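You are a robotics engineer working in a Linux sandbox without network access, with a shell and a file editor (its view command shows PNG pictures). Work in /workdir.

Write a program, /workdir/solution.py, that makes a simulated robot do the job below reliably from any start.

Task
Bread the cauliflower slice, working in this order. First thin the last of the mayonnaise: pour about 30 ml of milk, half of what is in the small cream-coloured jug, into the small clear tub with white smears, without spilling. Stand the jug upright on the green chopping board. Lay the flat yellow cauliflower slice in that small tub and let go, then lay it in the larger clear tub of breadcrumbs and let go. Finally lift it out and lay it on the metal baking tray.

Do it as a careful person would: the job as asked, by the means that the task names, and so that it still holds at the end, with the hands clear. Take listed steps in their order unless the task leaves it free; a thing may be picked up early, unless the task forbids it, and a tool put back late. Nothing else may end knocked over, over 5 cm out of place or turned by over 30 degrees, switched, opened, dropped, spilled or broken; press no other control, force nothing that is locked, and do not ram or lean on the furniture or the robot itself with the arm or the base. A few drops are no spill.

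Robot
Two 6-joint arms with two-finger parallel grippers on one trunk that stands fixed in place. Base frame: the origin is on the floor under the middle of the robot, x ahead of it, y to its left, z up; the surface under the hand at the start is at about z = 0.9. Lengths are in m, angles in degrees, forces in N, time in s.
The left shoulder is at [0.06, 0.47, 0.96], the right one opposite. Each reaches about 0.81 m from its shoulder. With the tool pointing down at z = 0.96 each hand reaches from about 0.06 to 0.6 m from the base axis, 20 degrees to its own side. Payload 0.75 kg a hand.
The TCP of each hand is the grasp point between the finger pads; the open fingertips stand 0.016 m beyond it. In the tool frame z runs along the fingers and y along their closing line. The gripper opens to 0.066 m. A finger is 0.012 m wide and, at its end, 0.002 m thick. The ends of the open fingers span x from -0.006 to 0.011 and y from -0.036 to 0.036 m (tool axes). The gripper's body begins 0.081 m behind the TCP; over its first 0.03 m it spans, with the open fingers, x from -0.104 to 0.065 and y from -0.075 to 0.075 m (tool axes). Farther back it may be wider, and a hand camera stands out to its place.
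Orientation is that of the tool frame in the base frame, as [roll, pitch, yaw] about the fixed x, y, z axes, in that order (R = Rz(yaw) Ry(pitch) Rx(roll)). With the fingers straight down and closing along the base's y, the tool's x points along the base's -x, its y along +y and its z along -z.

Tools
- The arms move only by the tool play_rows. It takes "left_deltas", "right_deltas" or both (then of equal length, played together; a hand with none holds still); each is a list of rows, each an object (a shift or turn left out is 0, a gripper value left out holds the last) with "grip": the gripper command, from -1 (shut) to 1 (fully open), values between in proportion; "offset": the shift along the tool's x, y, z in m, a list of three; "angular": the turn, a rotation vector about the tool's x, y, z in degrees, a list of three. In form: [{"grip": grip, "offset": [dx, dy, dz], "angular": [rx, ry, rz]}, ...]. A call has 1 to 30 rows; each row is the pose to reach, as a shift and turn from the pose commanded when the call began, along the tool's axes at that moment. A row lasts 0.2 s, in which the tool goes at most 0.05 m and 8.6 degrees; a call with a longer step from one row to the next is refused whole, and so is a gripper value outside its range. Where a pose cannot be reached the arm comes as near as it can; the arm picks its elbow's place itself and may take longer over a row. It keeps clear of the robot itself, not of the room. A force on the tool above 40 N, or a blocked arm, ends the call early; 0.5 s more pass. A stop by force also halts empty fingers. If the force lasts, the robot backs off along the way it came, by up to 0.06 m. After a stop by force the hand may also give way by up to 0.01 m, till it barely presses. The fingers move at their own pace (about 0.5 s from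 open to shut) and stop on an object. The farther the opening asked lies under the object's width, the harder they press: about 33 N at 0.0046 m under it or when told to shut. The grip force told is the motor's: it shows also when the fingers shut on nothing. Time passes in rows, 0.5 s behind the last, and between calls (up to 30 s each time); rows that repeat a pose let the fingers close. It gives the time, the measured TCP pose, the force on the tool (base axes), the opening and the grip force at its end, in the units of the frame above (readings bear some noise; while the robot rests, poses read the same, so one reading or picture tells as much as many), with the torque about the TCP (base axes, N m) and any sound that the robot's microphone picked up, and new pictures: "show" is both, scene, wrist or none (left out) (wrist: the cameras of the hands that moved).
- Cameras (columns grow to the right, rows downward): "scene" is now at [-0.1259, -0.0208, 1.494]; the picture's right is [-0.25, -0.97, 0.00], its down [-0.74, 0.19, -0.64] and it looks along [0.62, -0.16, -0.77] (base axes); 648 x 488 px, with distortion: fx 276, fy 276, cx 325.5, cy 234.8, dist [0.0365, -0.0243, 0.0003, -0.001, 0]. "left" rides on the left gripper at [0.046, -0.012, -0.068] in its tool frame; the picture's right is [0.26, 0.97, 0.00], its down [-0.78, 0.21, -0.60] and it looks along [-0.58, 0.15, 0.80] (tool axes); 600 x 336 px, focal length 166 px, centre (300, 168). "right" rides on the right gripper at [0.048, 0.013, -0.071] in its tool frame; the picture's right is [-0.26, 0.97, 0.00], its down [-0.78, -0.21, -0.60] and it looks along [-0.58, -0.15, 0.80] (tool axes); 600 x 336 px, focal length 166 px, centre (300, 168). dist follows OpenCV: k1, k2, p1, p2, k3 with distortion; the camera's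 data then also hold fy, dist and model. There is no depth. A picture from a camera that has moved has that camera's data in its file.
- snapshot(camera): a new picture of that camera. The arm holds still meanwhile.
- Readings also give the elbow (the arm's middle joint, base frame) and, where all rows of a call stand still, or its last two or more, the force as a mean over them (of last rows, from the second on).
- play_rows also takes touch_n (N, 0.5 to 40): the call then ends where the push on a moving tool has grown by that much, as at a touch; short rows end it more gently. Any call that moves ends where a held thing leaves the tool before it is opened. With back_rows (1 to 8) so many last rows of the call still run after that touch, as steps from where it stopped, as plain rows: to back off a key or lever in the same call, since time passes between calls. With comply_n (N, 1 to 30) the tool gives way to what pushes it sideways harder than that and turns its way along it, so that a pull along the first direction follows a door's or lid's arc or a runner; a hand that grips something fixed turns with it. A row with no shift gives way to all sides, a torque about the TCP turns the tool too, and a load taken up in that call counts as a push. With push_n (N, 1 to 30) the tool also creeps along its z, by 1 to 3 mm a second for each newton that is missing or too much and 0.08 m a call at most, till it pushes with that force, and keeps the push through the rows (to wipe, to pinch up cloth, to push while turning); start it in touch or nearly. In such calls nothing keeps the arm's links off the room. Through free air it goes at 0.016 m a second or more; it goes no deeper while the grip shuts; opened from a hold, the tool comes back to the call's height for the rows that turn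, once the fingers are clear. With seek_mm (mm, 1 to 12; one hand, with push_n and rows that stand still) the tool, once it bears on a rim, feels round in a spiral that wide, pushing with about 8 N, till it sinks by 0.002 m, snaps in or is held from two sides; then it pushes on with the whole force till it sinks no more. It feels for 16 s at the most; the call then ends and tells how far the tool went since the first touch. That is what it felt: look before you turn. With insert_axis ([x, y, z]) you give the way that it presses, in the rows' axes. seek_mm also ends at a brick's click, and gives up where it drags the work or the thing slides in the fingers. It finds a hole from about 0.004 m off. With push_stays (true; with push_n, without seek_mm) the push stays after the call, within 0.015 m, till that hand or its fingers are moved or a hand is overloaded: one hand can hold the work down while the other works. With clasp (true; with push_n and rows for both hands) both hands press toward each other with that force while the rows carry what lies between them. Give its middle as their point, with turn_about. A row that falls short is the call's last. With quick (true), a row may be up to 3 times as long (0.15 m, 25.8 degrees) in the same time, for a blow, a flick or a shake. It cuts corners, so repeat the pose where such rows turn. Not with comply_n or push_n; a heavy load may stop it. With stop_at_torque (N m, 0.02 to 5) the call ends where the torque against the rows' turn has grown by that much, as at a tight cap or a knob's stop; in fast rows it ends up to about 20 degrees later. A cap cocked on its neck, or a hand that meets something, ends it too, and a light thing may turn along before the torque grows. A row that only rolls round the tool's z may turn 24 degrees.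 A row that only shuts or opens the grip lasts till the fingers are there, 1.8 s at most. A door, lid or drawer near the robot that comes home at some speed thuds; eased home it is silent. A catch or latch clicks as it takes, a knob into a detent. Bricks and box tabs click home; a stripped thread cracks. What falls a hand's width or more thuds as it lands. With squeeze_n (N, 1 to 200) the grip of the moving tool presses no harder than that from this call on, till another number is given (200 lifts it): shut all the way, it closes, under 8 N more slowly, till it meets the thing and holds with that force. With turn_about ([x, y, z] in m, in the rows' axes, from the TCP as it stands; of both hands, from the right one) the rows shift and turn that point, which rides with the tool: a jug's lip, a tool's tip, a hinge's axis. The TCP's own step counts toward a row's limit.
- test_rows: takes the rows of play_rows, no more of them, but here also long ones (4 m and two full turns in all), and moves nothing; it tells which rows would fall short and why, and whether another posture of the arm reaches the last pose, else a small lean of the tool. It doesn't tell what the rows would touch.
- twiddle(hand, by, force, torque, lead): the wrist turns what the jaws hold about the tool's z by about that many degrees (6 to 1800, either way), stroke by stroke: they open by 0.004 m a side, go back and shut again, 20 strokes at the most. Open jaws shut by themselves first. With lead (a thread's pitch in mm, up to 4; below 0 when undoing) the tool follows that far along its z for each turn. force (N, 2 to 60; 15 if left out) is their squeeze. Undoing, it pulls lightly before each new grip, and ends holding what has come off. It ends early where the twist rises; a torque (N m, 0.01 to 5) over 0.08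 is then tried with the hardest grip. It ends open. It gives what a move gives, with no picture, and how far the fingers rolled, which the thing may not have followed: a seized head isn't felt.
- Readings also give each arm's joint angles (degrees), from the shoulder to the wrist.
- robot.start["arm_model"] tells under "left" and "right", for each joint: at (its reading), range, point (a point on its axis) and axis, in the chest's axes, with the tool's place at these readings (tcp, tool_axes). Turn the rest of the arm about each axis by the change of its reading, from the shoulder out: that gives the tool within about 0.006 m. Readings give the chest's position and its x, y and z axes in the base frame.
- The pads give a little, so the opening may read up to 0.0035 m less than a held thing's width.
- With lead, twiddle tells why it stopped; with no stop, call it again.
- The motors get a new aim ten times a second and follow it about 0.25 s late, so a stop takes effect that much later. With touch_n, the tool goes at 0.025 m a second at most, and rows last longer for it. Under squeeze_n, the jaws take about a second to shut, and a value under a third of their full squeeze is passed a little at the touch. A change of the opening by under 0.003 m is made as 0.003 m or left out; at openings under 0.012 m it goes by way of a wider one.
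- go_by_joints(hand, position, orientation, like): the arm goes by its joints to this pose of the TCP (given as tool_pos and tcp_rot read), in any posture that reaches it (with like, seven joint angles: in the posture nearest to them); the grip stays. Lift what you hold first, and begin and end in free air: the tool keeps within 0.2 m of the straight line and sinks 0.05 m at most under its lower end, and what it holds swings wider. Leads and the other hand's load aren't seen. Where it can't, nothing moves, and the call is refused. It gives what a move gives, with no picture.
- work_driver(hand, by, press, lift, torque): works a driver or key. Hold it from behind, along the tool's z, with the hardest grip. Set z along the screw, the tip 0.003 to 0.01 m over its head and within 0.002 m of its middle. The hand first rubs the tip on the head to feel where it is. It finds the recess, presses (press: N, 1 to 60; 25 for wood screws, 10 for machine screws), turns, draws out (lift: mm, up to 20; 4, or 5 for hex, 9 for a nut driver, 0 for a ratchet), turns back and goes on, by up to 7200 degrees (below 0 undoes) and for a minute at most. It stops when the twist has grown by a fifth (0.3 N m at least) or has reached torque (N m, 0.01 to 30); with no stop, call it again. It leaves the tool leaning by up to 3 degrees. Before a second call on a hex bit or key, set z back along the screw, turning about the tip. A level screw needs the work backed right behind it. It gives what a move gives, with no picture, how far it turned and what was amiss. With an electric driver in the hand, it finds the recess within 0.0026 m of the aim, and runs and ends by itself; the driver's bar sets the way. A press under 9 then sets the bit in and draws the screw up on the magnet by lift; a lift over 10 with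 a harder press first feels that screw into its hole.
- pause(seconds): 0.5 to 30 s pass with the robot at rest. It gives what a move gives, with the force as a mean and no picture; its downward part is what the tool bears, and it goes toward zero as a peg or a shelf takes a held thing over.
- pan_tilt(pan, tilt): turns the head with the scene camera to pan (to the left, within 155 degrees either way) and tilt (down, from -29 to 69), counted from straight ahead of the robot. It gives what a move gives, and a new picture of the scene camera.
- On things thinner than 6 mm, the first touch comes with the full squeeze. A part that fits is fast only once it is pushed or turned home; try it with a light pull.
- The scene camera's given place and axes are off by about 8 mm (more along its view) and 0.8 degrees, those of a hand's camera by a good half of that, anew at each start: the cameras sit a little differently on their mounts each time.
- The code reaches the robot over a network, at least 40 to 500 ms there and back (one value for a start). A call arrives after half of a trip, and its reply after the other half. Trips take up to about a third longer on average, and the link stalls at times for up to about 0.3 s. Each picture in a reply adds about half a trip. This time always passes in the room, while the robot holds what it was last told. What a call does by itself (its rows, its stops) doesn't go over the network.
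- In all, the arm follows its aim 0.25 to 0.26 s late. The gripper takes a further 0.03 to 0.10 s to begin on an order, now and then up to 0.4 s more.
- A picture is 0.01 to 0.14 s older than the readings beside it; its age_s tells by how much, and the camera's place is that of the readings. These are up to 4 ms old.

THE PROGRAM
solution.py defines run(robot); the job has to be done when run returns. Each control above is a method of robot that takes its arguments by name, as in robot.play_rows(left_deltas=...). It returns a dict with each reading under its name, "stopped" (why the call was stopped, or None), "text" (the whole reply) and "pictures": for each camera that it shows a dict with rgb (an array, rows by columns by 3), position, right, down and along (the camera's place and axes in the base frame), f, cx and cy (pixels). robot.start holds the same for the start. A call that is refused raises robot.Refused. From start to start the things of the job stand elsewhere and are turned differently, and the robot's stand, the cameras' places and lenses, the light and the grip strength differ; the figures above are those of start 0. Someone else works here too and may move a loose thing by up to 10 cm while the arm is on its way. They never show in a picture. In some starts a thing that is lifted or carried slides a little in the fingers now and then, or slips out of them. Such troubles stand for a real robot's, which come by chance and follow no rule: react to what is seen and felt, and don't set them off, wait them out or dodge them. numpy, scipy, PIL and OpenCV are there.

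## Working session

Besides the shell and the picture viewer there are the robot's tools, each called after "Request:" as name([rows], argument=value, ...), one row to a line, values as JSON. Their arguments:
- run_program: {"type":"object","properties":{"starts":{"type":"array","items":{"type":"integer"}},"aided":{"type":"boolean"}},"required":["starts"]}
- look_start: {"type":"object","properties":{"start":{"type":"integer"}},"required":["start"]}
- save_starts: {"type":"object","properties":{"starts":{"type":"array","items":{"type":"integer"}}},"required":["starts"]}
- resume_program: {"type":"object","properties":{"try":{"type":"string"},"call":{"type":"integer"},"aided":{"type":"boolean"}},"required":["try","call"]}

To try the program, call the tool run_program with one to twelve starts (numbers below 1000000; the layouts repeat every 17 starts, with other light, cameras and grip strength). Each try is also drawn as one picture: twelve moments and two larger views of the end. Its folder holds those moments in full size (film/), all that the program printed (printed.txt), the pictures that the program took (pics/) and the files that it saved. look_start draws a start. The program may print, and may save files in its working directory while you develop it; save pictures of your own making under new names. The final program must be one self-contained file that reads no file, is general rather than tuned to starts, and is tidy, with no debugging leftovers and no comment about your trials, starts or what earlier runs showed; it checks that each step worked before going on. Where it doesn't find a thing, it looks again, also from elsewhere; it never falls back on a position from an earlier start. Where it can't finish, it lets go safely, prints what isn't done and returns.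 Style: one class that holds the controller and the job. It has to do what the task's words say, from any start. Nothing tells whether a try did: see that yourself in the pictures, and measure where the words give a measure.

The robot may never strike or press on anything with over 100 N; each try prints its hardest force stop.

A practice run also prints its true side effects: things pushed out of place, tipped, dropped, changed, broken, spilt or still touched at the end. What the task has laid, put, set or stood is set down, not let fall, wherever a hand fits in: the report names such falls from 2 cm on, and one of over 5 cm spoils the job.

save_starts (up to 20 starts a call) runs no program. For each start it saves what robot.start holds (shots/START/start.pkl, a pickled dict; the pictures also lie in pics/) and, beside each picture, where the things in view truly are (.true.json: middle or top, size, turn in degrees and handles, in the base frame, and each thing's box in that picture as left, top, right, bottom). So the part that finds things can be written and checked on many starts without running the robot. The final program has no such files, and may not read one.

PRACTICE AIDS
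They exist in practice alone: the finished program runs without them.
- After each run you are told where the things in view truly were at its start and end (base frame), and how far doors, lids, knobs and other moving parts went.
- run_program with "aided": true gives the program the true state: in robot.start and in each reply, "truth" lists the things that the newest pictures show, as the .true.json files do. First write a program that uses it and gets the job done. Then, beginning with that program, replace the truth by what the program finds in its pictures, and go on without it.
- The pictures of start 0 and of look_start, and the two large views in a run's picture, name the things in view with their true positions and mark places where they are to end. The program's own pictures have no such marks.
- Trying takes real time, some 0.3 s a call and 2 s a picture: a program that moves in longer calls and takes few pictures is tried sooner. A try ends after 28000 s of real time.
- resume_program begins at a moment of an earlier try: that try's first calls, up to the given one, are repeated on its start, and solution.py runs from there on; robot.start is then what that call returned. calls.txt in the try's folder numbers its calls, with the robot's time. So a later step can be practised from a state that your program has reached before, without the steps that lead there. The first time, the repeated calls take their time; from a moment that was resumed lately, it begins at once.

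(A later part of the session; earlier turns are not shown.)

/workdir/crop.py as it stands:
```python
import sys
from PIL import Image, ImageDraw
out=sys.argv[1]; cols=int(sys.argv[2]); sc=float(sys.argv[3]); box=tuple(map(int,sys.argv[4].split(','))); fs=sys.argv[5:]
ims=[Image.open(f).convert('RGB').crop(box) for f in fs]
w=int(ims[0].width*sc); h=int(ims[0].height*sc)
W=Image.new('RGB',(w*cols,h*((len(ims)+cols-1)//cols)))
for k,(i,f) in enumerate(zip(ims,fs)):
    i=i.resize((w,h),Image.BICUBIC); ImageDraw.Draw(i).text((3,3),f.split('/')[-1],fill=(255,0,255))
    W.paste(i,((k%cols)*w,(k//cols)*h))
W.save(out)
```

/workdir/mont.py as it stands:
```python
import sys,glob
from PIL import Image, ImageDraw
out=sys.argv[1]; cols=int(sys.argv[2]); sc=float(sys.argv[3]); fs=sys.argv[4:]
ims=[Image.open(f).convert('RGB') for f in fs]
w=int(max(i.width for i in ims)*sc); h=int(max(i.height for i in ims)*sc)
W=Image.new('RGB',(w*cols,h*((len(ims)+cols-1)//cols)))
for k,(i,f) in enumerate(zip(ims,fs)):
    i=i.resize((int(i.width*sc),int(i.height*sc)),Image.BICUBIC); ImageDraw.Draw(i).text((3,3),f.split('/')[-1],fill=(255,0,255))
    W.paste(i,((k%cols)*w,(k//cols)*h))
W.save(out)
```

Request:
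run_program(starts=[60,61,62,63,64,65,66,67,68,69,70,71], aided=true)

```text
start 60: the program ran to its end; ended at 363 s after 199 calls; force stops 0; side effects: none; picture: runs/039_start60/film.png
truly, at the start (base frame, m): milk jug middle [0.518, -0.14, 0.95], turned 0.0 degrees; mayonnaise tub middle [0.424, -0.279, 0.92], turned 173.0 degrees; chopping board top [0.488, 0.159, 0.907], turned 2.0 degrees; narrow cauliflower slice middle [0.283, -0.084, 0.908], turned -25.0 degrees; mayo tub top [0.424, -0.279, 0.904], turned 173.0 degrees; crumb tub top [0.332, -0.525, 0.904], turned 173.0 degrees; tray top [0.67, -0.35, 0.904], turned -90.0 degrees; crumb tub middle [0.332, -0.525, 0.926], turned 173.0 degrees; baking tray middle [0.67, -0.35, 0.909], turned -90.0 degrees; top right drawer unit drawer middle [0.459, -0.5, 0.781], slid to 0.0 (shut 0.0, open 0.475); kitchen scale tare button middle [0.534, 0.755, 0.919], slid to -0.0 (shut 0.0, open 0.002); chopping board middle [0.488, 0.159, 0.903], turned 2.0 degrees
truly, at the end (base frame, m): milk jug middle [0.416, 0.167, 0.957], turned 64.0 degrees; mayonnaise tub middle [0.421, -0.275, 0.92], turned 172.0 degrees; chopping board top [0.488, 0.159, 0.907], turned 2.0 degrees; narrow cauliflower slice middle [0.626, -0.449, 0.912], turned -2.0 degrees; mayo tub top [0.421, -0.275, 0.904], turned 172.0 degrees; crumb tub top [0.333, -0.526, 0.904], turned 173.0 degrees; tray top [0.67, -0.35, 0.904], turned -90.0 degrees; crumb tub middle [0.333, -0.526, 0.926], turned 173.0 degrees; kitchen scale tare button middle [0.534, 0.755, 0.919], slid to -0.0 (shut 0.0, open 0.002); top right drawer unit drawer middle [0.459, -0.5, 0.781], slid to 0.0 (shut 0.0, open 0.475)
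truly, parts that move: top right drawer unit drawer slides from 0 (shut) to 475 (open) mm: 0 at the start, 0 to 0 on the way, 0 at the end; kitchen scale tare button slides from 0 (shut) to 2 (open) mm: -0 at the start, -0 to -0 on the way, -0 at the end; second right drawer unit drawer slides from 0 (shut) to 475 (open) mm: 0 at the start, 0 to 0 on the way, 0 at the end; right base cupboard door turns from 0 (shut) to 108 (open) degrees: 0 at the start, 0 to 0 on the way, 0 at the end
55.5 STOP stopped in row 9 (right hand): the held thing left the tool; the commanded pose is now the measured one [-0.5, -0.3, 1.6] 0.0 [ 45.   8. 102. -78.  25.  84.]
55.5 MISHAP the jug is not in the fingers
140.7 first drop 76.1 fill 56 last 83.0
271.6 STOP stopped in row 7 (right hand): the held thing left the tool; the commanded pose is now the measured one [2.6, 1.0, 1.6] 0.0347 [ 28.  14.  92.  -3.  75. -11.]
271.6 MISHAP the slice is not in the fingers

start 61: the program ran to its end; ended at 330 s after 197 calls; force stops 1, the hardest at 40 N; side effects: none; picture: runs/039_start61/film.png
truly, at the start (base frame, m): milk jug middle [0.518, -0.09, 0.95], turned 0.0 degrees; mayonnaise tub middle [0.313, -0.229, 0.92], turned 95.0 degrees; chopping board top [0.466, 0.17, 0.907], turned 6.0 degrees; narrow cauliflower slice middle [0.344, -0.036, 0.908], turned 127.0 degrees; mayo tub top [0.313, -0.229, 0.904], turned 95.0 degrees; crumb tub top [0.329, -0.487, 0.904], turned 114.0 degrees; tray top [0.67, -0.3, 0.904], turned -90.0 degrees; crumb tub middle [0.329, -0.487, 0.926], turned 114.0 degrees; top right drawer unit drawer middle [0.459, -0.45, 0.781], slid to 0.0 (shut 0.0, open 0.475); baking tray middle [0.67, -0.3, 0.909], turned -90.0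 degrees; chopping board middle [0.466, 0.17, 0.903], turned 6.0 degrees
truly, at the end (base frame, m): milk jug middle [0.398, 0.195, 0.957], turned 54.0 degrees; mayonnaise tub middle [0.311, -0.227, 0.92], turned 94.0 degrees; chopping board top [0.466, 0.17, 0.907], turned 6.0 degrees; narrow cauliflower slice middle [0.632, -0.404, 0.912], turned 4.0 degrees; mayo tub top [0.311, -0.227, 0.904], turned 94.0 degrees; crumb tub top [0.328, -0.492, 0.904], turned 115.0 degrees; tray top [0.67, -0.3, 0.904], turned -90.0 degrees; crumb tub middle [0.328, -0.492, 0.926], turned 115.0 degrees; kitchen scale tare button middle [0.534, 0.805, 0.919], slid to -0.0 (shut 0.0, open 0.002); top right drawer unit drawer middle [0.459, -0.45, 0.781], slid to 0.0 (shut 0.0, open 0.475)
truly, parts that move: top right drawer unit drawer slides from 0 (shut) to 475 (open) mm: 0 at the start, 0 to 0 on the way, 0 at the end; kitchen scale tare button slides from 0 (shut) to 2 (open) mm: -0 at the start, -0 to -0 on the way, -0 at the end; second right drawer unit drawer slides from 0 (shut) to 475 (open) mm: 0 at the start, 0 to 0 on the way, 0 at the end; right base cupboard door turns from 0 (shut) to 108 (open) degrees: 0 at the start, 0 to 0 on the way, 0 at the end
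105.4 first drop 75.6 fill 58 last 82.5
188.8 STOP stopped in row 6 (right hand): the held thing left the tool; the commanded pose is now the measured one [2.7, 4.0, 2.1] 0.0378 [ 58.  26.  64.  -2.  88. -67.]
188.8 MISHAP the slice is not in the fingers
276.5 STOP stopped in row 6 (right hand): the force on the tool passed its limit at 40 N (the readings are from after the stop); the commanded pose is now the measured one [-3.5, -0.7, 3.1] 0.0659 [  6. -23. 140. -16.  42.  45.]
285.9 STOP stopped in row 7 (right hand): the held thing left the tool; the commanded pose is now the measured one [-2.4, -0.3, -3.2] 0.0253 [  5. -24. 138. -15.  49.  44.]
285.9 MISHAP the slice is not in the fingers

start 62: the program ran to its end; ended at 291 s after 166 calls; force stops 0; side effects: none; picture: runs/039_start62/film.png
truly, at the start (base frame, m): milk jug middle [0.518, -0.04, 0.95], turned 0.0 degrees; mayonnaise tub middle [0.42, -0.17, 0.92], turned -90.0 degrees; chopping board top [0.378, 0.273, 0.907], turned 10.0 degrees; narrow cauliflower slice middle [0.375, -0.038, 0.908], turned -171.0 degrees; mayo tub top [0.42, -0.17, 0.904], turned -90.0 degrees; crumb tub top [0.333, -0.421, 0.904], turned -2.0 degrees; tray top [0.67, -0.25, 0.904], turned -90.0 degrees; crumb tub middle [0.333, -0.421, 0.926], turned -2.0 degrees; chopping board middle [0.378, 0.273, 0.903], turned 10.0 degrees; top right drawer unit drawer middle [0.459, -0.4, 0.781], slid to 0.0 (shut 0.0, open 0.475)
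truly, at the end (base frame, m): milk jug middle [0.317, 0.235, 0.957], turned 65.0 degrees; mayonnaise tub middle [0.417, -0.17, 0.92], turned -90.0 degrees; chopping board top [0.378, 0.273, 0.907], turned 10.0 degrees; narrow cauliflower slice middle [0.633, -0.351, 0.912], turned -173.0 degrees; mayo tub top [0.417, -0.17, 0.904], turned -90.0 degrees; crumb tub top [0.33, -0.418, 0.904], turned -2.0 degrees; tray top [0.67, -0.25, 0.904], turned -90.0 degrees; crumb tub middle [0.33, -0.418, 0.926], turned -2.0 degrees; chopping board middle [0.378, 0.273, 0.903], turned 10.0 degrees
truly, parts that move: top right drawer unit drawer slides from 0 (shut) to 475 (open) mm: 0 at the start, 0 to 0 on the way, 0 at the end; second right drawer unit drawer slides from 0 (shut) to 475 (open) mm: 0 at the start, 0 to 0 on the way, 0 at the end; right base cupboard door turns from 0 (shut) to 108 (open) degrees: 0 at the start, 0 to 0 on the way, 0 at the end
104.0 first drop 74.9 fill 61 last 81.7

start 63: the program ran to its end; ended at 318 s after 167 calls; force stops 0; side effects: none; picture: runs/039_start63/film.png
truly, at the start (base frame, m): milk jug middle [0.518, -0.14, 0.95], turned 0.0 degrees; mayonnaise tub middle [0.419, -0.282, 0.92], turned -179.0 degrees; chopping board top [0.358, 0.176, 0.907], turned 154.0 degrees; narrow cauliflower slice middle [0.338, -0.126, 0.908], turned -91.0 degrees; mayo tub top [0.419, -0.282, 0.904], turned -179.0 degrees; crumb tub top [0.322, -0.57, 0.904], turned 92.0 degrees; tray top [0.67, -0.35, 0.904], turned -90.0 degrees; crumb tub middle [0.322, -0.57, 0.926], turned 92.0 degrees; chopping board middle [0.358, 0.176, 0.903], turned 154.0 degrees
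truly, at the end (base frame, m): milk jug middle [0.296, 0.221, 0.957], turned 63.0 degrees; mayonnaise tub middle [0.42, -0.284, 0.92], turned -178.0 degrees; chopping board top [0.358, 0.176, 0.907], turned 154.0 degrees; narrow cauliflower slice middle [0.631, -0.454, 0.912], turned -178.0 degrees; mayo tub top [0.42, -0.284, 0.904], turned -178.0 degrees; crumb tub top [0.324, -0.571, 0.904], turned 92.0 degrees; tray top [0.67, -0.35, 0.904], turned -90.0 degrees; crumb tub middle [0.324, -0.571, 0.926], turned 92.0 degrees; top right drawer unit drawer middle [0.459, -0.5, 0.781], slid to 0.0 (shut 0.0, open 0.475)
truly, parts that move: top right drawer unit drawer slides from 0 (shut) to 475 (open) mm: 0 at the start, 0 to 0 on the way, 0 at the end; second right drawer unit drawer slides from 0 (shut) to 475 (open) mm: 0 at the start, 0 to 0 on the way, 0 at the end; right base cupboard door turns from 0 (shut) to 108 (open) degrees: 0 at the start, 0 to 0 on the way, 0 at the end
118.3 first drop 76.1 fill 56 last 83.0

start 64: the program ran to its end; ended at 450 s after 241 calls; force stops 11, the hardest at 40 N; side effects: milk jug tipped; spilled 21 ml or g; mayo tub was pushed out of place; milk jug was dropped, not set down; something was spilt; picture: runs/039_start64/film.png
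truly, at the start (base frame, m): milk jug middle [0.518, -0.04, 0.95], turned 0.0 degrees; mayonnaise tub middle [0.405, -0.182, 0.92], turned -4.0 degrees; chopping board top [0.358, 0.309, 0.907], turned -176.0 degrees; narrow cauliflower slice middle [0.39, -0.009, 0.908], turned -106.0 degrees; mayo tub top [0.405, -0.182, 0.904], turned -4.0 degrees; crumb tub top [0.342, -0.428, 0.904], turned 54.0 degrees; tray top [0.67, -0.25, 0.904], turned -90.0 degrees; chopping board middle [0.358, 0.309, 0.903], turned -176.0 degrees; crumb tub middle [0.342, -0.428, 0.926], turned 54.0 degrees
truly, at the end (base frame, m): milk jug middle [0.684, -0.011, 0.957], turned 66.0 degrees; mayonnaise tub middle [0.433, -0.041, 0.931], turned -82.0 degrees; chopping board top [0.358, 0.309, 0.907], turned -176.0 degrees; narrow cauliflower slice middle [0.39, -0.009, 0.908], turned -106.0 degrees; mayo tub top [0.43, -0.04, 0.916], turned -82.0 degrees; crumb tub top [0.342, -0.428, 0.904], turned 54.0 degrees; tray top [0.67, -0.25, 0.904], turned -90.0 degrees; crumb tub middle [0.342, -0.428, 0.926], turned 54.0 degrees; chopping board middle [0.358, 0.309, 0.903], turned -176.0 degrees
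truly, parts that move: kitchen scale tare button slides from 0 (shut) to 2 (open) mm: -0 at the start, -0 to -0 on the way, -0 at the end; top right drawer unit drawer slides from 0 (shut) to 475 (open) mm: 0 at the start, 0 to 0 on the way, 0 at the end; second right drawer unit drawer slides from 0 (shut) to 475 (open) mm: 0 at the start, 0 to 0 on the way, 0 at the end
e [-23.6, -17.0, -12.1] 0.0661 [  35.   41.   43. -163.  -57.  158.]
319.6 STOP stopped in row 7 (right hand): the force on the tool passed its limit at 40 N (the readings are from after the stop); the commanded pose is now the measured one [-4.8, -2.6, -1.5] 0.0661 [  35.   40.   44. -163.  -57.  158.]
320.5 MISHAP the arm is held up
321.9 STOP stopped in row 4 (right hand): the force on the tool passed its limit at 40 N (the readings are from after the stop); the commanded pose is now the measured one [-25.8, -18.3, -12.5] 0.0661 [  35.   39.   45. -163.  -58.  158.]
362.4 STOP stopped in row 4 (right hand): the force on the tool passed its limit at 40 N (the readings are from after the stop); the commanded pose is now the measured one [-28.2, -21.1, -14.6] 0.0661 [  35.   39.   40. -166.  -70.  160.]
364.6 STOP stopped in row 4 (right hand): the force on the tool passed its limit at 40 N (the readings are from after the stop); the commanded pose is now the measured one [-5.8, -5.1, -1.0] 0.0661 [  35.   38.   42. -166.  -70.  160.]
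366.7 STOP stopped in row 3 (right hand): the force on the tool passed its limit at 40 N (the readings are from after the stop); the commanded pose is now the measured one [-7.4, -5.7, -3.7] 0.0661 [  35.   37.   43. -166.  -70.  160.]
367.5 MISHAP the arm is held up
395.9 STOP stopped in row 3 (right hand): the force on the tool passed its limit at 40 N (the readings are from after the stop); the commanded pose is now the measured one [-12.5, -28.7, -15.5] 0.0661 [  65.   34.   45. -168.  -77.  161.]
410.7 MISHAP the jug is nowhere to be seen
435.9 STOP stopped in row 3 (right hand): the force on the tool passed its limit at 40 N (the readings are from after the stop); the commanded pose is now the measured one [-35.3, -7.2, -16.2] 0.0661 [  10.   36.   40. -169.  -85.  163.]
438.4 STOP stopped in row 5 (right hand): the force on the tool passed its limit at 40 N (the readings are from after the stop); the commanded pose is now the measured one [-33.2, -5.6, -16.8] 0.0661 [  10.   34.   43. -169.  -85.  162.]
441.0 STOP stopped in row 5 (right hand): the force on the tool passed its limit at 40 N (the readings are from after the stop); the commanded pose is now the measured one [-31.3, -6.7, -17.0] 0.0661 [  10.   32.   44. -169.  -85.  162.]
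441.8 MISHAP the arm is held up
Not done, as the arm is held up: stand the jug on the board; lay the slice in the small tub; lay the slice in the breadcrumbs; lay the slice on the tray

start 65: the program ran to its end; ended at 282 s after 165 calls; force stops 0; side effects: none; picture: runs/039_start65/film.png
truly, at the start (base frame, m): milk jug middle [0.518, -0.04, 0.95], turned 0.0 degrees; mayonnaise tub middle [0.42, -0.17, 0.92], turned -90.0 degrees; chopping board top [0.464, 0.231, 0.907], turned 8.0 degrees; narrow cauliflower slice middle [0.311, -0.012, 0.908], turned -153.0 degrees; mayo tub top [0.42, -0.17, 0.904], turned -90.0 degrees; crumb tub top [0.35, -0.386, 0.904], turned -74.0 degrees; tray top [0.67, -0.25, 0.904], turned -90.0 degrees; crumb tub middle [0.35, -0.386, 0.926], turned -74.0 degrees; chopping board middle [0.464, 0.231, 0.903], turned 8.0 degrees; top right drawer unit drawer middle [0.459, -0.4, 0.781], slid to 0.0 (shut 0.0, open 0.475); baking tray middle [0.67, -0.25, 0.909], turned -90.0 degrees
truly, at the end (base frame, m): milk jug middle [0.409, 0.197, 0.957], turned 55.0 degrees; mayonnaise tub middle [0.422, -0.172, 0.92], turned -90.0 degrees; narrow cauliflower slice middle [0.632, -0.351, 0.912], turned -170.0 degrees; mayo tub top [0.422, -0.172, 0.904], turned -90.0 degrees; crumb tub top [0.353, -0.383, 0.904], turned -74.0 degrees; tray top [0.67, -0.249, 0.904], turned -90.0 degrees; crumb tub middle [0.353, -0.383, 0.926], turned -74.0 degrees; kitchen scale tare button middle [0.534, 0.855, 0.919], slid to -0.0 (shut 0.0, open 0.002)
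truly, parts that move: top right drawer unit drawer slides from 0 (shut) to 475 (open) mm: 0 at the start, 0 to 0 on the way, 0 at the end; kitchen scale tare button slides from 0 (shut) to 2 (open) mm: -0 at the start, -0 to -0 on the way, -0 at the end; second right drawer unit drawer slides from 0 (shut) to 475 (open) mm: 0 at the start, 0 to 0 on the way, 0 at the end; right base cupboard door turns from 0 (shut) to 108 (open) degrees: 0 at the start, 0 to 0 on the way, 0 at the end
103.8 first drop 75.0 fill 61 last 81.8

start 66: the program ran to its end; ended at 363 s after 166 calls; force stops 0; side effects: none; picture: runs/039_start66/film.png
truly, at the start (base frame, m): milk jug middle [0.518, -0.04, 0.95], turned 0.0 degrees; mayonnaise tub middle [0.421, -0.179, 0.92], turned 171.0 degrees; chopping board top [0.373, 0.325, 0.907], turned -164.0 degrees; narrow cauliflower slice middle [0.283, 0.017, 0.908], turned 148.0 degrees; mayo tub top [0.421, -0.179, 0.904], turned 171.0 degrees; crumb tub top [0.373, -0.466, 0.904], turned 91.0 degrees; tray top [0.67, -0.25, 0.904], turned -90.0 degrees; crumb tub middle [0.373, -0.466, 0.926], turned 91.0 degrees; chopping board middle [0.373, 0.325, 0.903], turned -164.0 degrees; top right drawer unit drawer middle [0.459, -0.4, 0.781], slid to 0.0 (shut 0.0, open 0.475)
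truly, at the end (base frame, m): milk jug middle [0.287, 0.25, 0.957], turned 62.0 degrees; mayonnaise tub middle [0.419, -0.183, 0.92], turned 172.0 degrees; narrow cauliflower slice middle [0.635, -0.355, 0.912], turned 8.0 degrees; mayo tub top [0.419, -0.183, 0.904], turned 172.0 degrees; crumb tub top [0.378, -0.463, 0.904], turned 91.0 degrees; tray top [0.67, -0.25, 0.904], turned -90.0 degrees; crumb tub middle [0.378, -0.463, 0.926], turned 91.0 degrees; chopping board middle [0.373, 0.325, 0.903], turned -164.0 degrees
truly, parts that move: top right drawer unit drawer slides from 0 (shut) to 475 (open) mm: 0 at the start, 0 to 0 on the way, 0 at the end; kitchen scale tare button slides from 0 (shut) to 2 (open) mm: -0 at the start, -0 to -0 on the way, -0 at the end; second right drawer unit drawer slides from 0 (shut) to 475 (open) mm: 0 at the start, 0 to 0 on the way, 0 at the end; right base cupboard door turns from 0 (shut) to 108 (open) degrees: 0 at the start, 0 to 0 on the way, 0 at the end
130.5 first drop 74.9 fill 61 last 81.7

start 67: the program ran to its end; ended at 362 s after 169 calls; force stops 0; side effects: none; picture: runs/039_start67/film.png
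truly, at the start (base frame, m): milk jug middle [0.518, -0.09, 0.95], turned 0.0 degrees; mayonnaise tub middle [0.376, -0.236, 0.92], turned -10.0 degrees; chopping board top [0.403, 0.25, 0.907], turned 99.0 degrees; narrow cauliflower slice middle [0.388, -0.055, 0.908], turned -74.0 degrees; mayo tub top [0.376, -0.236, 0.904], turned -10.0 degrees; crumb tub top [0.354, -0.568, 0.904], turned -91.0 degrees; tray top [0.67, -0.3, 0.904], turned -90.0 degrees; chopping board middle [0.403, 0.25, 0.903], turned 99.0 degrees; crumb tub middle [0.354, -0.568, 0.926], turned -91.0 degrees
truly, at the end (base frame, m): milk jug middle [0.399, 0.19, 0.957], turned 54.0 degrees; mayonnaise tub middle [0.372, -0.237, 0.92], turned -9.0 degrees; chopping board top [0.403, 0.25, 0.907], turned 99.0 degrees; narrow cauliflower slice middle [0.633, -0.403, 0.912], turned -178.0 degrees; mayo tub top [0.372, -0.237, 0.904], turned -9.0 degrees; crumb tub top [0.353, -0.569, 0.904], turned -91.0 degrees; tray top [0.67, -0.3, 0.904], turned -90.0 degrees; crumb tub middle [0.353, -0.569, 0.926], turned -91.0 degrees; top right drawer unit drawer middle [0.459, -0.45, 0.781], slid to 0.0 (shut 0.0, open 0.475)
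truly, parts that move: top right drawer unit drawer slides from 0 (shut) to 475 (open) mm: 0 at the start, 0 to 0 on the way, 0 at the end; second right drawer unit drawer slides from 0 (shut) to 475 (open) mm: 0 at the start, 0 to 0 on the way, 0 at the end; right base cupboard door turns from 0 (shut) to 108 (open) degrees: 0 at the start, 0 to 0 on the way, 0 at the end
136.1 first drop 75.6 fill 58 last 82.5

start 68: the program ran to its end; ended at 277 s after 168 calls; force stops 0; side effects: none; picture: runs/039_start68/film.png
truly, at the start (base frame, m): milk jug middle [0.518, -0.04, 0.95], turned 0.0 degrees; mayonnaise tub middle [0.42, -0.17, 0.92], turned -90.0 degrees; chopping board top [0.388, 0.211, 0.907], turned 16.0 degrees; narrow cauliflower slice middle [0.3, -0.01, 0.908], turned 67.0 degrees; mayo tub top [0.42, -0.17, 0.904], turned -90.0 degrees; crumb tub top [0.336, -0.48, 0.904], turned -87.0 degrees; tray top [0.67, -0.25, 0.904], turned -90.0 degrees; crumb tub middle [0.336, -0.48, 0.926], turned -87.0 degrees; chopping board middle [0.388, 0.211, 0.903], turned 16.0 degrees; top right drawer unit drawer middle [0.459, -0.4, 0.781], slid to 0.0 (shut 0.0, open 0.475)
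truly, at the end (base frame, m): milk jug middle [0.347, 0.213, 0.957], turned 58.0 degrees; mayonnaise tub middle [0.421, -0.171, 0.92], turned -91.0 degrees; chopping board top [0.388, 0.211, 0.907], turned 16.0 degrees; narrow cauliflower slice middle [0.63, -0.35, 0.912], turned 10.0 degrees; mayo tub top [0.421, -0.171, 0.904], turned -91.0 degrees; crumb tub top [0.337, -0.481, 0.904], turned -87.0 degrees; tray top [0.67, -0.25, 0.904], turned -90.0 degrees; crumb tub middle [0.337, -0.481, 0.926], turned -87.0 degrees
truly, parts that move: top right drawer unit drawer slides from 0 (shut) to 475 (open) mm: 0 at the start, 0 to 0 on the way, 0 at the end; second right drawer unit drawer slides from 0 (shut) to 475 (open) mm: 0 at the start, 0 to 0 on the way, 0 at the end; right base cupboard door turns from 0 (shut) to 108 (open) degrees: 0 at the start, 0 to 0 on the way, 0 at the end
99.3 first drop 74.9 fill 61 last 81.8

start 69: the program ran to its end; ended at 353 s after 173 calls; force stops 0; side effects: none; picture: runs/039_start69/film.png
truly, at the start (base frame, m): milk jug middle [0.518, -0.09, 0.95], turned 0.0 degrees; mayonnaise tub middle [0.388, -0.246, 0.92], turned -84.0 degrees; chopping board top [0.404, 0.243, 0.907], turned -79.0 degrees; narrow cauliflower slice middle [0.386, -0.063, 0.908], turned -120.0 degrees; mayo tub top [0.388, -0.246, 0.904], turned -84.0 degrees; crumb tub top [0.362, -0.522, 0.904], turned -123.0 degrees; tray top [0.67, -0.3, 0.904], turned -90.0 degrees; chopping board middle [0.404, 0.243, 0.903], turned -79.0 degrees; crumb tub middle [0.362, -0.522, 0.926], turned -123.0 degrees
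truly, at the end (base frame, m): milk jug middle [0.401, 0.184, 0.957], turned 55.0 degrees; mayonnaise tub middle [0.391, -0.248, 0.92], turned -85.0 degrees; chopping board top [0.404, 0.243, 0.907], turned -79.0 degrees; narrow cauliflower slice middle [0.631, -0.405, 0.912], turned -176.0 degrees; mayo tub top [0.391, -0.248, 0.904], turned -85.0 degrees; crumb tub top [0.364, -0.526, 0.904], turned -123.0 degrees; tray top [0.67, -0.3, 0.904], turned -90.0 degrees; crumb tub middle [0.364, -0.526, 0.926], turned -123.0 degrees; top right drawer unit drawer middle [0.459, -0.45, 0.781], slid to 0.0 (shut 0.0, open 0.475)
truly, parts that move: top right drawer unit drawer slides from 0 (shut) to 475 (open) mm: 0 at the start, 0 to 0 on the way, 0 at the end; second right drawer unit drawer slides from 0 (shut) to 475 (open) mm: 0 at the start, 0 to 0 on the way, 0 at the end; right base cupboard door turns from 0 (shut) to 108 (open) degrees: 0 at the start, 0 to 0 on the way, 0 at the end
129.1 first drop 75.9 fill 56 last 82.9

start 70: the program ran to its end; ended at 311 s after 171 calls; force stops 0; side effects: none; picture: runs/039_start70/film.png
truly, at the start (base frame, m): milk jug middle [0.518, -0.14, 0.95], turned 0.0 degrees; mayonnaise tub middle [0.42, -0.27, 0.92], turned -90.0 degrees; chopping board top [0.42, 0.222, 0.907], turned -140.0 degrees; narrow cauliflower slice middle [0.354, -0.041, 0.908], turned -116.0 degrees; mayo tub top [0.42, -0.27, 0.904], turned -90.0 degrees; crumb tub top [0.323, -0.532, 0.904], turned 1.0 degrees; tray top [0.67, -0.35, 0.904], turned -90.0 degrees; crumb tub middle [0.323, -0.532, 0.926], turned 1.0 degrees; chopping board middle [0.42, 0.222, 0.903], turned -140.0 degrees; top right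 drawer unit drawer middle [0.459, -0.5, 0.781], slid to 0.0 (shut 0.0, open 0.475); baking tray middle [0.67, -0.35, 0.909], turned -90.0 degrees; kitchen scale tare button middle [0.534, 0.755, 0.919], slid to -0.0 (shut 0.0, open 0.002)
truly, at the end (base frame, m): milk jug middle [0.397, 0.189, 0.957], turned 64.0 degrees; mayonnaise tub middle [0.419, -0.273, 0.92], turned -89.0 degrees; chopping board top [0.42, 0.222, 0.907], turned -140.0 degrees; narrow cauliflower slice middle [0.626, -0.455, 0.912], turned -179.0 degrees; mayo tub top [0.419, -0.273, 0.904], turned -89.0 degrees; crumb tub top [0.324, -0.532, 0.904], turned 2.0 degrees; tray top [0.67, -0.35, 0.904], turned -90.0 degrees; crumb tub middle [0.324, -0.532, 0.926], turned 2.0 degrees; kitchen scale tare button middle [0.534, 0.755, 0.919], slid to -0.0 (shut 0.0, open 0.002); top right drawer unit drawer middle [0.459, -0.5, 0.781], slid to 0.0 (shut 0.0, open 0.475)
truly, parts that move: top right drawer unit drawer slides from 0 (shut) to 475 (open) mm: 0 at the start, 0 to 0 on the way, 0 at the end; kitchen scale tare button slides from 0 (shut) to 2 (open) mm: -0 at the start, -0 to -0 on the way, -0 at the end; second right drawer unit drawer slides from 0 (shut) to 475 (open) mm: 0 at the start, 0 to 0 on the way, 0 at the end; right base cupboard door turns from 0 (shut) to 108 (open) degrees: 0 at the start, 0 to 0 on the way, 0 at the end
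112.2 first drop 75.5 fill 58 last 82.4

start 71: the program ran to its end; ended at 574 s after 366 calls; force stops 0; side effects: none; picture: runs/039_start71/film.png
truly, at the start (base frame, m): milk jug middle [0.518, -0.04, 0.95], turned 0.0 degrees; mayonnaise tub middle [0.301, -0.177, 0.92], turned 111.0 degrees; chopping board top [0.348, 0.293, 0.907], turned 178.0 degrees; narrow cauliflower slice middle [0.278, 0.003, 0.908], turned -2.0 degrees; mayo tub top [0.301, -0.177, 0.904], turned 111.0 degrees; crumb tub top [0.354, -0.407, 0.904], turned -88.0 degrees; tray top [0.67, -0.25, 0.904], turned -90.0 degrees; crumb tub middle [0.354, -0.407, 0.926], turned -88.0 degrees; chopping board middle [0.348, 0.293, 0.903], turned 178.0 degrees; top right drawer unit drawer middle [0.459, -0.4, 0.781], slid to 0.0 (shut 0.0, open 0.475); baking tray middle [0.67, -0.25, 0.909], turned -90.0 degrees
truly, at the end (base frame, m): milk jug middle [0.258, 0.25, 0.957], turned 66.0 degrees; mayonnaise tub middle [0.296, -0.179, 0.92], turned 110.0 degrees; chopping board top [0.348, 0.293, 0.907], turned 178.0 degrees; narrow cauliflower slice middle [0.3, -0.181, 0.912], turned 61.0 degrees; mayo tub top [0.296, -0.179, 0.904], turned 110.0 degrees; crumb tub top [0.354, -0.407, 0.904], turned -88.0 degrees; tray top [0.67, -0.25, 0.904], turned -90.0 degrees; crumb tub middle [0.354, -0.407, 0.926], turned -88.0 degrees; chopping board middle [0.348, 0.293, 0.903], turned 178.0 degrees
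truly, parts that move: top right drawer unit drawer slides from 0 (shut) to 475 (open) mm: 0 at the start, 0 to 0 on the way, 0 at the end; second right drawer unit drawer slides from 0 (shut) to 475 (open) mm: 0 at the start, 0 to 0 on the way, 0 at the end; right base cupboard door turns from 0 (shut) to 108 (open) degrees: 0 at the start, 0 to 0 on the way, 0 at the end
105.1 first drop 75.8 fill 57 last 82.7
304.2 MISHAP the crumb tub doesn't stay in its place
367.9 MISHAP the crumb tub doesn't stay in its place
430.0 MISHAP the crumb tub doesn't stay in its place
492.1 MISHAP the crumb tub doesn't stay in its place
554.5 MISHAP the crumb tub doesn't stay in its place
Not done, as the crumb tub doesn't stay in its place: lay the slice in the breadcrumbs; lay the slice on the tray
```

```bash
cd /workdir; grep -vE "  it|calib|settled" runs/039_start64/log.txt | cut -c1-210 | awk '/end tilt/{f=1} f||/held|grip|jug \[.*\] 0\.[0-9]+$|flipped| at /' | head -60
```

```text
29.9 see jug [  0.502  -0.038 180.083] 0.87
33.9 see jug [ 0.5   -0.037  0.085] 0.86
47.0 jug [ 0.4983 -0.0363  0.0966  0.0008] 0.85
48.8 jug [ 0.4985 -0.0368  0.0407  0.0013] 0.82
50.6 jug [ 0.499  -0.0364 -0.0217  0.0007] 0.75
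53.4 at [ 1.1 -0.  -0.3] [ 55.  26.  90. -85.  30. 101.]
55.0 grip 0.0593 32.7
57.5 held [1.4 0.8 0.1] [-0.4 -1.2  0.1] 0.81
63.0 flipped [ 54.  21.  86. -67.  30.  80.] [  35.   23.   82. -115.  -39.  102.] [  35.   24.   82. -116.  -38.  102.]
72.7 held [ 0.3  0.1 -0. ] [-0.1  0.4 -0.1] 0.78
125.8 held [0.2 0.2 0.2] [ 0.1 -0.1 -0. ] 0.78
134.4 held [-0.2 -0.2 -0.2] [-0.3 -0.2  0. ] 0.8
188.1 end tilt 81.5
      TRUE milk jug [0.476, -0.173, 1.009] 80.0 61 [0.948, 1.07]
      TRUE milk jug [0.476, -0.173, 1.009] 80.0 60 [0.948, 1.07]
      TRUE milk jug [0.449, -0.171, 1.026] 77.0 1 [0.975, 1.077]
198.1 pool 1.81
198.1 see small tub [ 0.404 -0.179 -5.214] 0.99
198.1 ==== STEP 2
   calls 128
198.1 see board [0.359 0.312 3.268] 0.93
198.1 see slice [ 0.389 -0.005 73.322] 0.77
198.1 stand [ 0.273  0.247 66.242] 0.057
      TRUE milk jug [0.275, 0.23, 1.013] 66.0 0 [0.962, 1.063]
      TRUE milk jug [0.275, 0.231, 1.013] 66.0 1 [0.963, 1.063]
213.9 held [ 0.  -0.1  0. ] [-0.1 -0.5  0.2] 0.82
213.9 see board [0.358 0.313 3.5  ] 0.67
      TRUE milk jug [0.284, 0.259, 0.975] 66.0 1 [0.924, 1.026]
      TRUE milk jug [0.284, 0.263, 0.986] 66.0 1 [0.935, 1.038]
      TRUE milk jug [0.282, 0.26, 0.973] 66.0 1 [0.922, 1.024]
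      TRUE milk jug [0.282, 0.261, 0.976] 66.0 1 [0.925, 1.027]
      TRUE milk jug [0.282, 0.261, 0.957] 66.0 0 [0.907, 1.007]
222.8 jug down [-0.  -0.4 -0.3] [  70.   51.   43. -148.  -28.  145.]
      TRUE milk jug [0.276, 0.183, 0.976] 67.0 0 [0.925, 1.026]
      TRUE milk jug [0.277, 0.186, 1.025] 67.0 2 [0.972, 1.078]
      TRUE milk jug [0.731, -0.299, 1.01] 10.0 4 [0.956, 1.065]
232.5 see board [0.359 0.312 3.325] 0.93
232.5 see jug [  0.854   0.582 183.682] 0.57
      TRUE milk jug [0.73, -0.3, 1.06] 10.0 3 [1.007, 1.113]
      TRUE milk jug [0.73, -0.3, 1.053] 10.0 4 [0.999, 1.107]
238.7 see jug [  0.88    0.041 -72.879] 0.49
238.7 see jug [ 0.856  0.577 73.597] 0.42
      TRUE milk jug [0.307, 0.174, 1.04] 65.0 5 [0.985, 1.095]
247.6 see jug [  0.853   0.585 185.983] 0.54
247.6 see jug [  0.35    0.243 -88.746] 0.32
      TRUE milk jug [0.595, -0.034, 1.026] 35.0 6 [0.97, 1.083]
258.2 see jug [ 0.383 -0.154 13.75 ] 0.51
258.2 see jug [ 0.917  0.609 73.498] 0.41
      TRUE milk jug [0.596, -0.035, 1.047] 35.0 6 [0.99, 1.103]
      TRUE milk jug [0.707, -0.716, 1.034] -25.0 7 [0.976, 1.093]
      TRUE milk jug [0.707, -0.716, 1.034] -25.0 8 [0.976, 1.092]
268.8 see jug [  0.899   0.066 207.246] 0.56
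268.8 see jug [  0.853  -0.829 212.595] 0.4
268.8 MISHAP the jug is nowhere to be seen
      TRUE milk jug [0.709, -0.718, 1.047] -25.0 7 [0.989, 1.105]
      TRUE milk jug [0.733, -0.303, 1.036] 10.0 9 [0.977, 1.095]
279.7 see board [0.359 0.312 3.288] 0.93
279.7 see jug [ 0.854  0.588 -4.458] 0.54
      TRUE milk jug [0.734, -0.303, 1.043] 10.0 9 [0.984, 1.103]
      TRUE milk jug [0.734, -0.303, 1.034] 10.0 10 [0.973, 1.095]
```

```bash
cd /workdir && grep -vE "  it|settled" runs/039_start71/log.txt | cut -c1-160 | awk '/STEP 4/{f=1} f' | head -40
```

```text
209.8 ==== STEP 4
   calls 122
212.4 see slice [ 0.301 -0.177 64.759] 0.82
213.8 calib 6 58 4 [-0.1 -0.  -0.2  0.6  0.2 -3.2] [ 0.6 -0.3 -0.9  0.6 -0.1  0.   1.3 -1.5  9.9] [-1.6  3.7 -2.9] 0.24
213.8 calib 6 60 4 [-0.1 -0.  -0.2  0.6  0.2 -3.2] [ 0.6 -0.3 -1.   0.6 -0.1  0.   1.3 -1.5  9.9] [-1.6  3.7 -2.9] 0.24
213.8 see slice [ 0.299 -0.179 63.221] 0.84
218.3 see slice [ 0.3   -0.178 63.489] 0.79
218.3 above [ 1.6 -0.7] 0.3
220.6 pinch [-0.1 -1.1 -0.3] [ 51.   9. 105.  -1.  66. -10.]
223.3 grip 0.0573 3.7
      TRUE narrow cauliflower slice [0.3, -0.177, 0.941] 61.0 0 [0.933, 0.949]
      TRUE narrow cauliflower slice [0.281, -0.2, 0.998] 61.0 1 [0.989, 1.007]
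227.4 see crumb tub [  0.348  -0.582 116.808] 0.19
227.4 see crumb tub [  0.348  -0.582 116.586] 0.18
      TRUE narrow cauliflower slice [0.281, -0.2, 1.06] 61.0 1 [1.051, 1.069]
      TRUE narrow cauliflower slice [0.404, -0.41, 1.059] 21.0 1 [1.05, 1.068]
233.4 see crumb tub [ 0.305 -0.204 74.045] 0.55
233.4 see crumb tub [ 0.355 -0.405 92.8  ] 0.58
      TRUE narrow cauliflower slice [0.212, -0.156, 1.058] 75.0 0 [1.049, 1.066]
237.9 see crumb tub [  0.34   -0.601 148.829] 0.15
237.9 see crumb tub [ 0.298 -0.025  2.139] 0.19
      TRUE narrow cauliflower slice [0.346, -0.27, 1.054] 46.0 0 [1.046, 1.062]
241.9 see crumb tub [ 0.305 -0.204 74.705] 0.57
241.9 see crumb tub [ 0.354 -0.406 92.767] 0.93
      TRUE narrow cauliflower slice [0.333, -0.409, 0.987] 46.0 0 [0.978, 0.995]
246.9 held slice [2.4 0.6] -0.4 0.67
246.9 see crumb tub [ 0.305 -0.203 74.238] 0.5
246.9 see crumb tub [ 0.305 -0.204 74.779] 0.59
      TRUE narrow cauliflower slice [0.335, -0.41, 1.061] 46.0 0 [1.053, 1.069]
      TRUE narrow cauliflower slice [0.337, -0.422, 1.061] 43.0 0 [1.053, 1.069]
254.2 see crumb tub [ 0.305 -0.204 73.464] 0.56
254.2 see crumb tub [  0.367  -0.607 107.996] 0.16
      TRUE narrow cauliflower slice [0.182, -0.218, 1.06] 97.0 0 [1.051, 1.068]
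258.8 see crumb tub [  0.379  -0.625 138.188] 0.19
258.8 see crumb tub [ 0.272 -0.147  0.996] 0.22
      TRUE narrow cauliflower slice [0.29, -0.309, 1.058] 68.0 1 [1.049, 1.067]
262.9 see crumb tub [  0.281  -0.137 151.63 ] 0.28
262.9 see crumb tub [ 0.354 -0.406 91.196] 0.91
      TRUE narrow cauliflower slice [0.332, -0.412, 0.984] 45.0 1 [0.975, 0.993]
267.9 held slice [ 0.2 -0.5] 0.1 0.66
```

View /workdir/runs/039_start64/film.png

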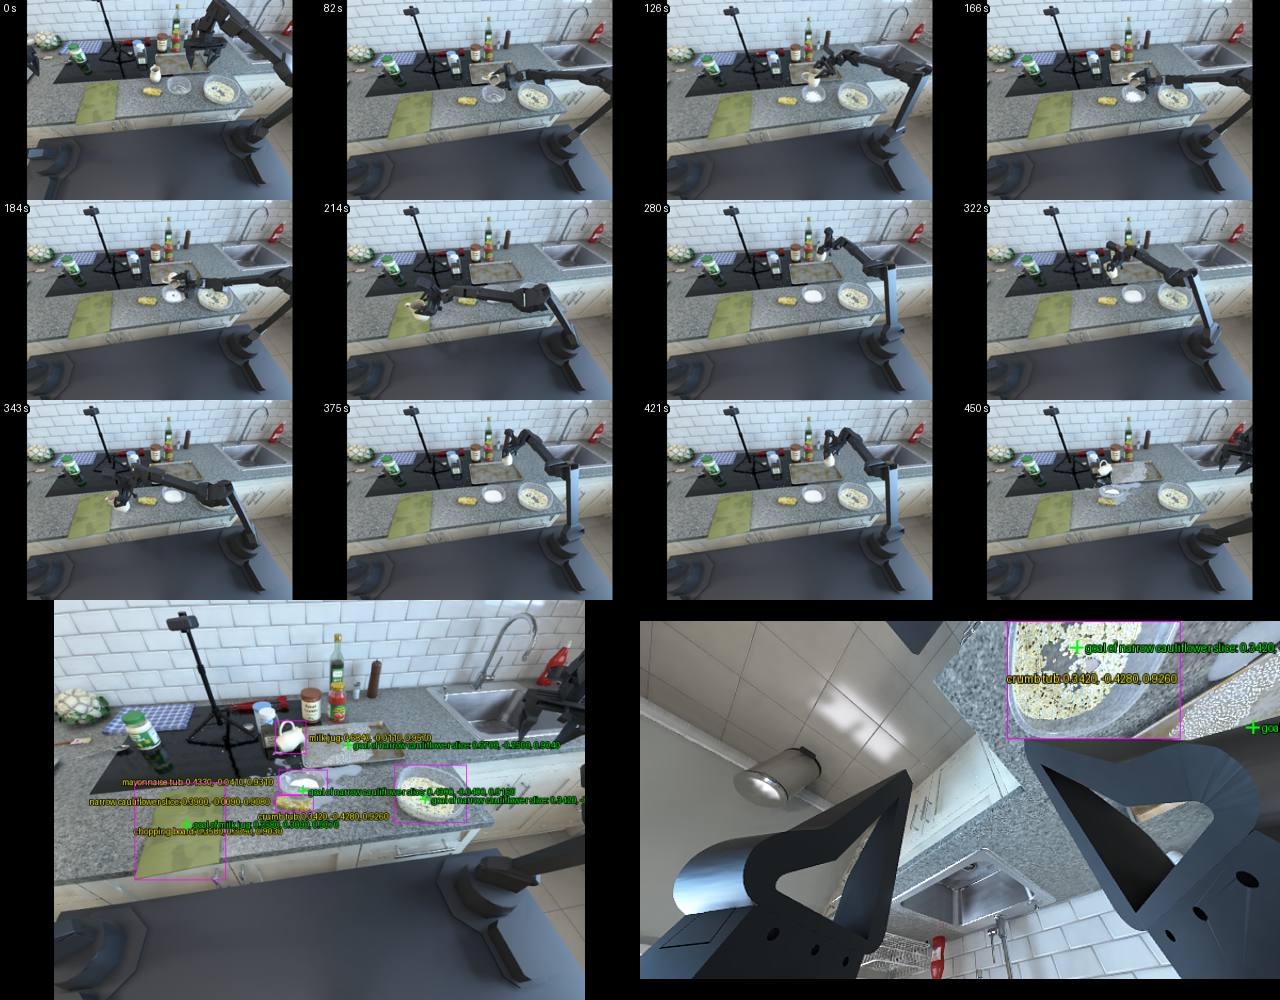

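```bash
cd /workdir && grep -vE "  it|calib|settled|TRUE" runs/039_start64/log.txt | cut -c1-150 | awk '$1>100 && $1<140'; awk '$2>213 && $2<240' runs/039_start64/calls.txt; grep -E "^2(1[4-9]|2[0-9])" runs/039_start64/log.txt | cut -c1-170; ls runs/039_start64/pics | grep png | awk -F_ '$1>135 && $1<175' | tr '\n' ' '; grep STOP runs/039_start64/log.txt | head -3 | cut -c1-250
```

```text
101.5 see small tub [ 0.404 -0.179 -5.591] 0.49
101.5 floor 73.6 1.234 1.2
103.7 see small tub [ 0.404 -0.179 -5.801] 0.48
103.7 floor 74.8 1.233 1.19
106.0 see small tub [  0.404  -0.179 173.203] 0.46
106.0 floor 75.7 1.292 1.29
106.0 first drop 75.2 fill 60 last 82.1
108.0 see small tub [  0.404  -0.179 173.19 ] 0.4
108.0 floor 76.3 1.357 1.36
110.3 see small tub [  0.405  -0.179 173.417] 0.38
110.3 floor 77.1 1.34 1.34
112.7 see small tub [  0.404  -0.179 171.748] 0.37
112.7 floor 78.2 1.313 1.3
115.2 see small tub [  0.403  -0.179 173.443] 0.35
115.2 floor 79.2 1.31 1.3
125.8 MISHAP the small tub is not where it was
125.8 held [0.2 0.2 0.2] [ 0.1 -0.1 -0. ] 0.78
125.8 see small tub [ 0.404 -0.179 -4.433] 0.81
134.4 held [-0.2 -0.2 -0.2] [-0.3 -0.2  0. ] 0.8
134.4 see small tub [ 0.404 -0.179 -4.245] 0.88
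134.4 floor 49.4 1.765 1.82
138.3 first drop 75.2 fill 60 last 82.1
139.7 see small tub [ 0.404 -0.179 -5.09 ] 0.75
139.7 floor 62.5 1.764 1.82
131 213.9 s play_rows
132 214.1 s snapshot
133 214.4 s snapshot
134 216.8 s play_rows
135 217.6 s play_rows
136 218.5 s play_rows
137 219.3 s play_rows
138 220.2 s play_rows
139 222.8 s play_rows
140 224.2 s play_rows
141 228.4 s play_rows
142 230.6 s play_rows
143 232.5 s go_by_joints
144 232.6 s snapshot
145 233.1 s snapshot
146 237.8 s play_rows
147 238.7 s go_by_joints
148 238.8 s snapshot
149 239.0 s snapshot
216.8   it [ 0.24  0.38 -1.17 -1.07 -0.58  1.37] [-0.34  0.23  2.52  1.07  0.58 -1.37] [ 1.  1. -1.] [ 1.8 -1.7 -2.3]
217.6   it [ 0.15  0.04  0.99 -0.4   0.21  0.47] [-0.25  0.57  1.53  0.39 -0.21 -0.47] [ 1.  1. -1.] [1.4 0.7 8.5]
218.5   it [ 0.   -0.04 -0.4   0.21  0.12  0.27] [-0.1   0.64  0.69 -0.2  -0.12 -0.28] [1. 1. 1.] [-0.1 -0.8 -4.3]
219.3   it [-0.   -0.16 -0.14  0.    0.46  0.22] [-0.1   0.76  1.48  0.01 -0.45 -0.22] [ 1.  1. -1.] [-0.9 -0.6 -4.4]
220.2   it [ 0.02 -0.13  0.17 -0.05  0.39  0.48] [-0.12  3.67  1.3   0.05 -0.39 -0.48] [ 1. -1. -1.] [-0.4 -0.2 -1.3]
220.2 settled 4 [-0.4 -0.2 -1.3]
222.8 jug down [-0.  -0.4 -0.3] [  70.   51.   43. -148.  -28.  145.]
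137_scene.png 138_scene.png 139_scene.png 140_scene.png 141_scene.png 144_right.png 145_scene.png 157_scene.png 158_scene.png 161_scene.png 162_right.png 164_scene.png 165_right.png 167_scene.png 168_right.png 171_scene.png 172_right.png 314.5 STOP stopped in row 3 (right hand): the force on the tool passed its limit at 40 N (the readings are from after the stop); the commanded pose is now the measured one [-9.1, -7.8, -3.8] 0.0661 [  35.   41.   42. -163.  -56.  158.]
316.7 STOP stopped in row 4 (right hand): the force on the tool passed its limit at 40 N (the readings are from after the stop); the commanded pose is now the measured one [-23.6, -17.0, -12.1] 0.0661 [  35.   41.   43. -163.  -57.  158.]
319.6 STOP stopped in row 7 (right hand): the force on the tool passed its limit at 40 N (the readings are from after the stop); the commanded pose is now the measured one [-4.8, -2.6, -1.5] 0.0661 [  35.   40.   44. -163.  -57.  158.]
```

```bash
cd /workdir && P=runs/039_start64/pics; python mont.py v/a.png 2 1.3 $P/144_right.png $P/162_right.png $P/165_right.png $P/172_right.png; python crop.py v/b.png 3 3.5 130,150,290,280 $P/145_scene.png; python crop.py v/b.png 2 4 330,60,470,200 $P/157_scene.png $P/161_scene.png
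```

```text
(no output)
```

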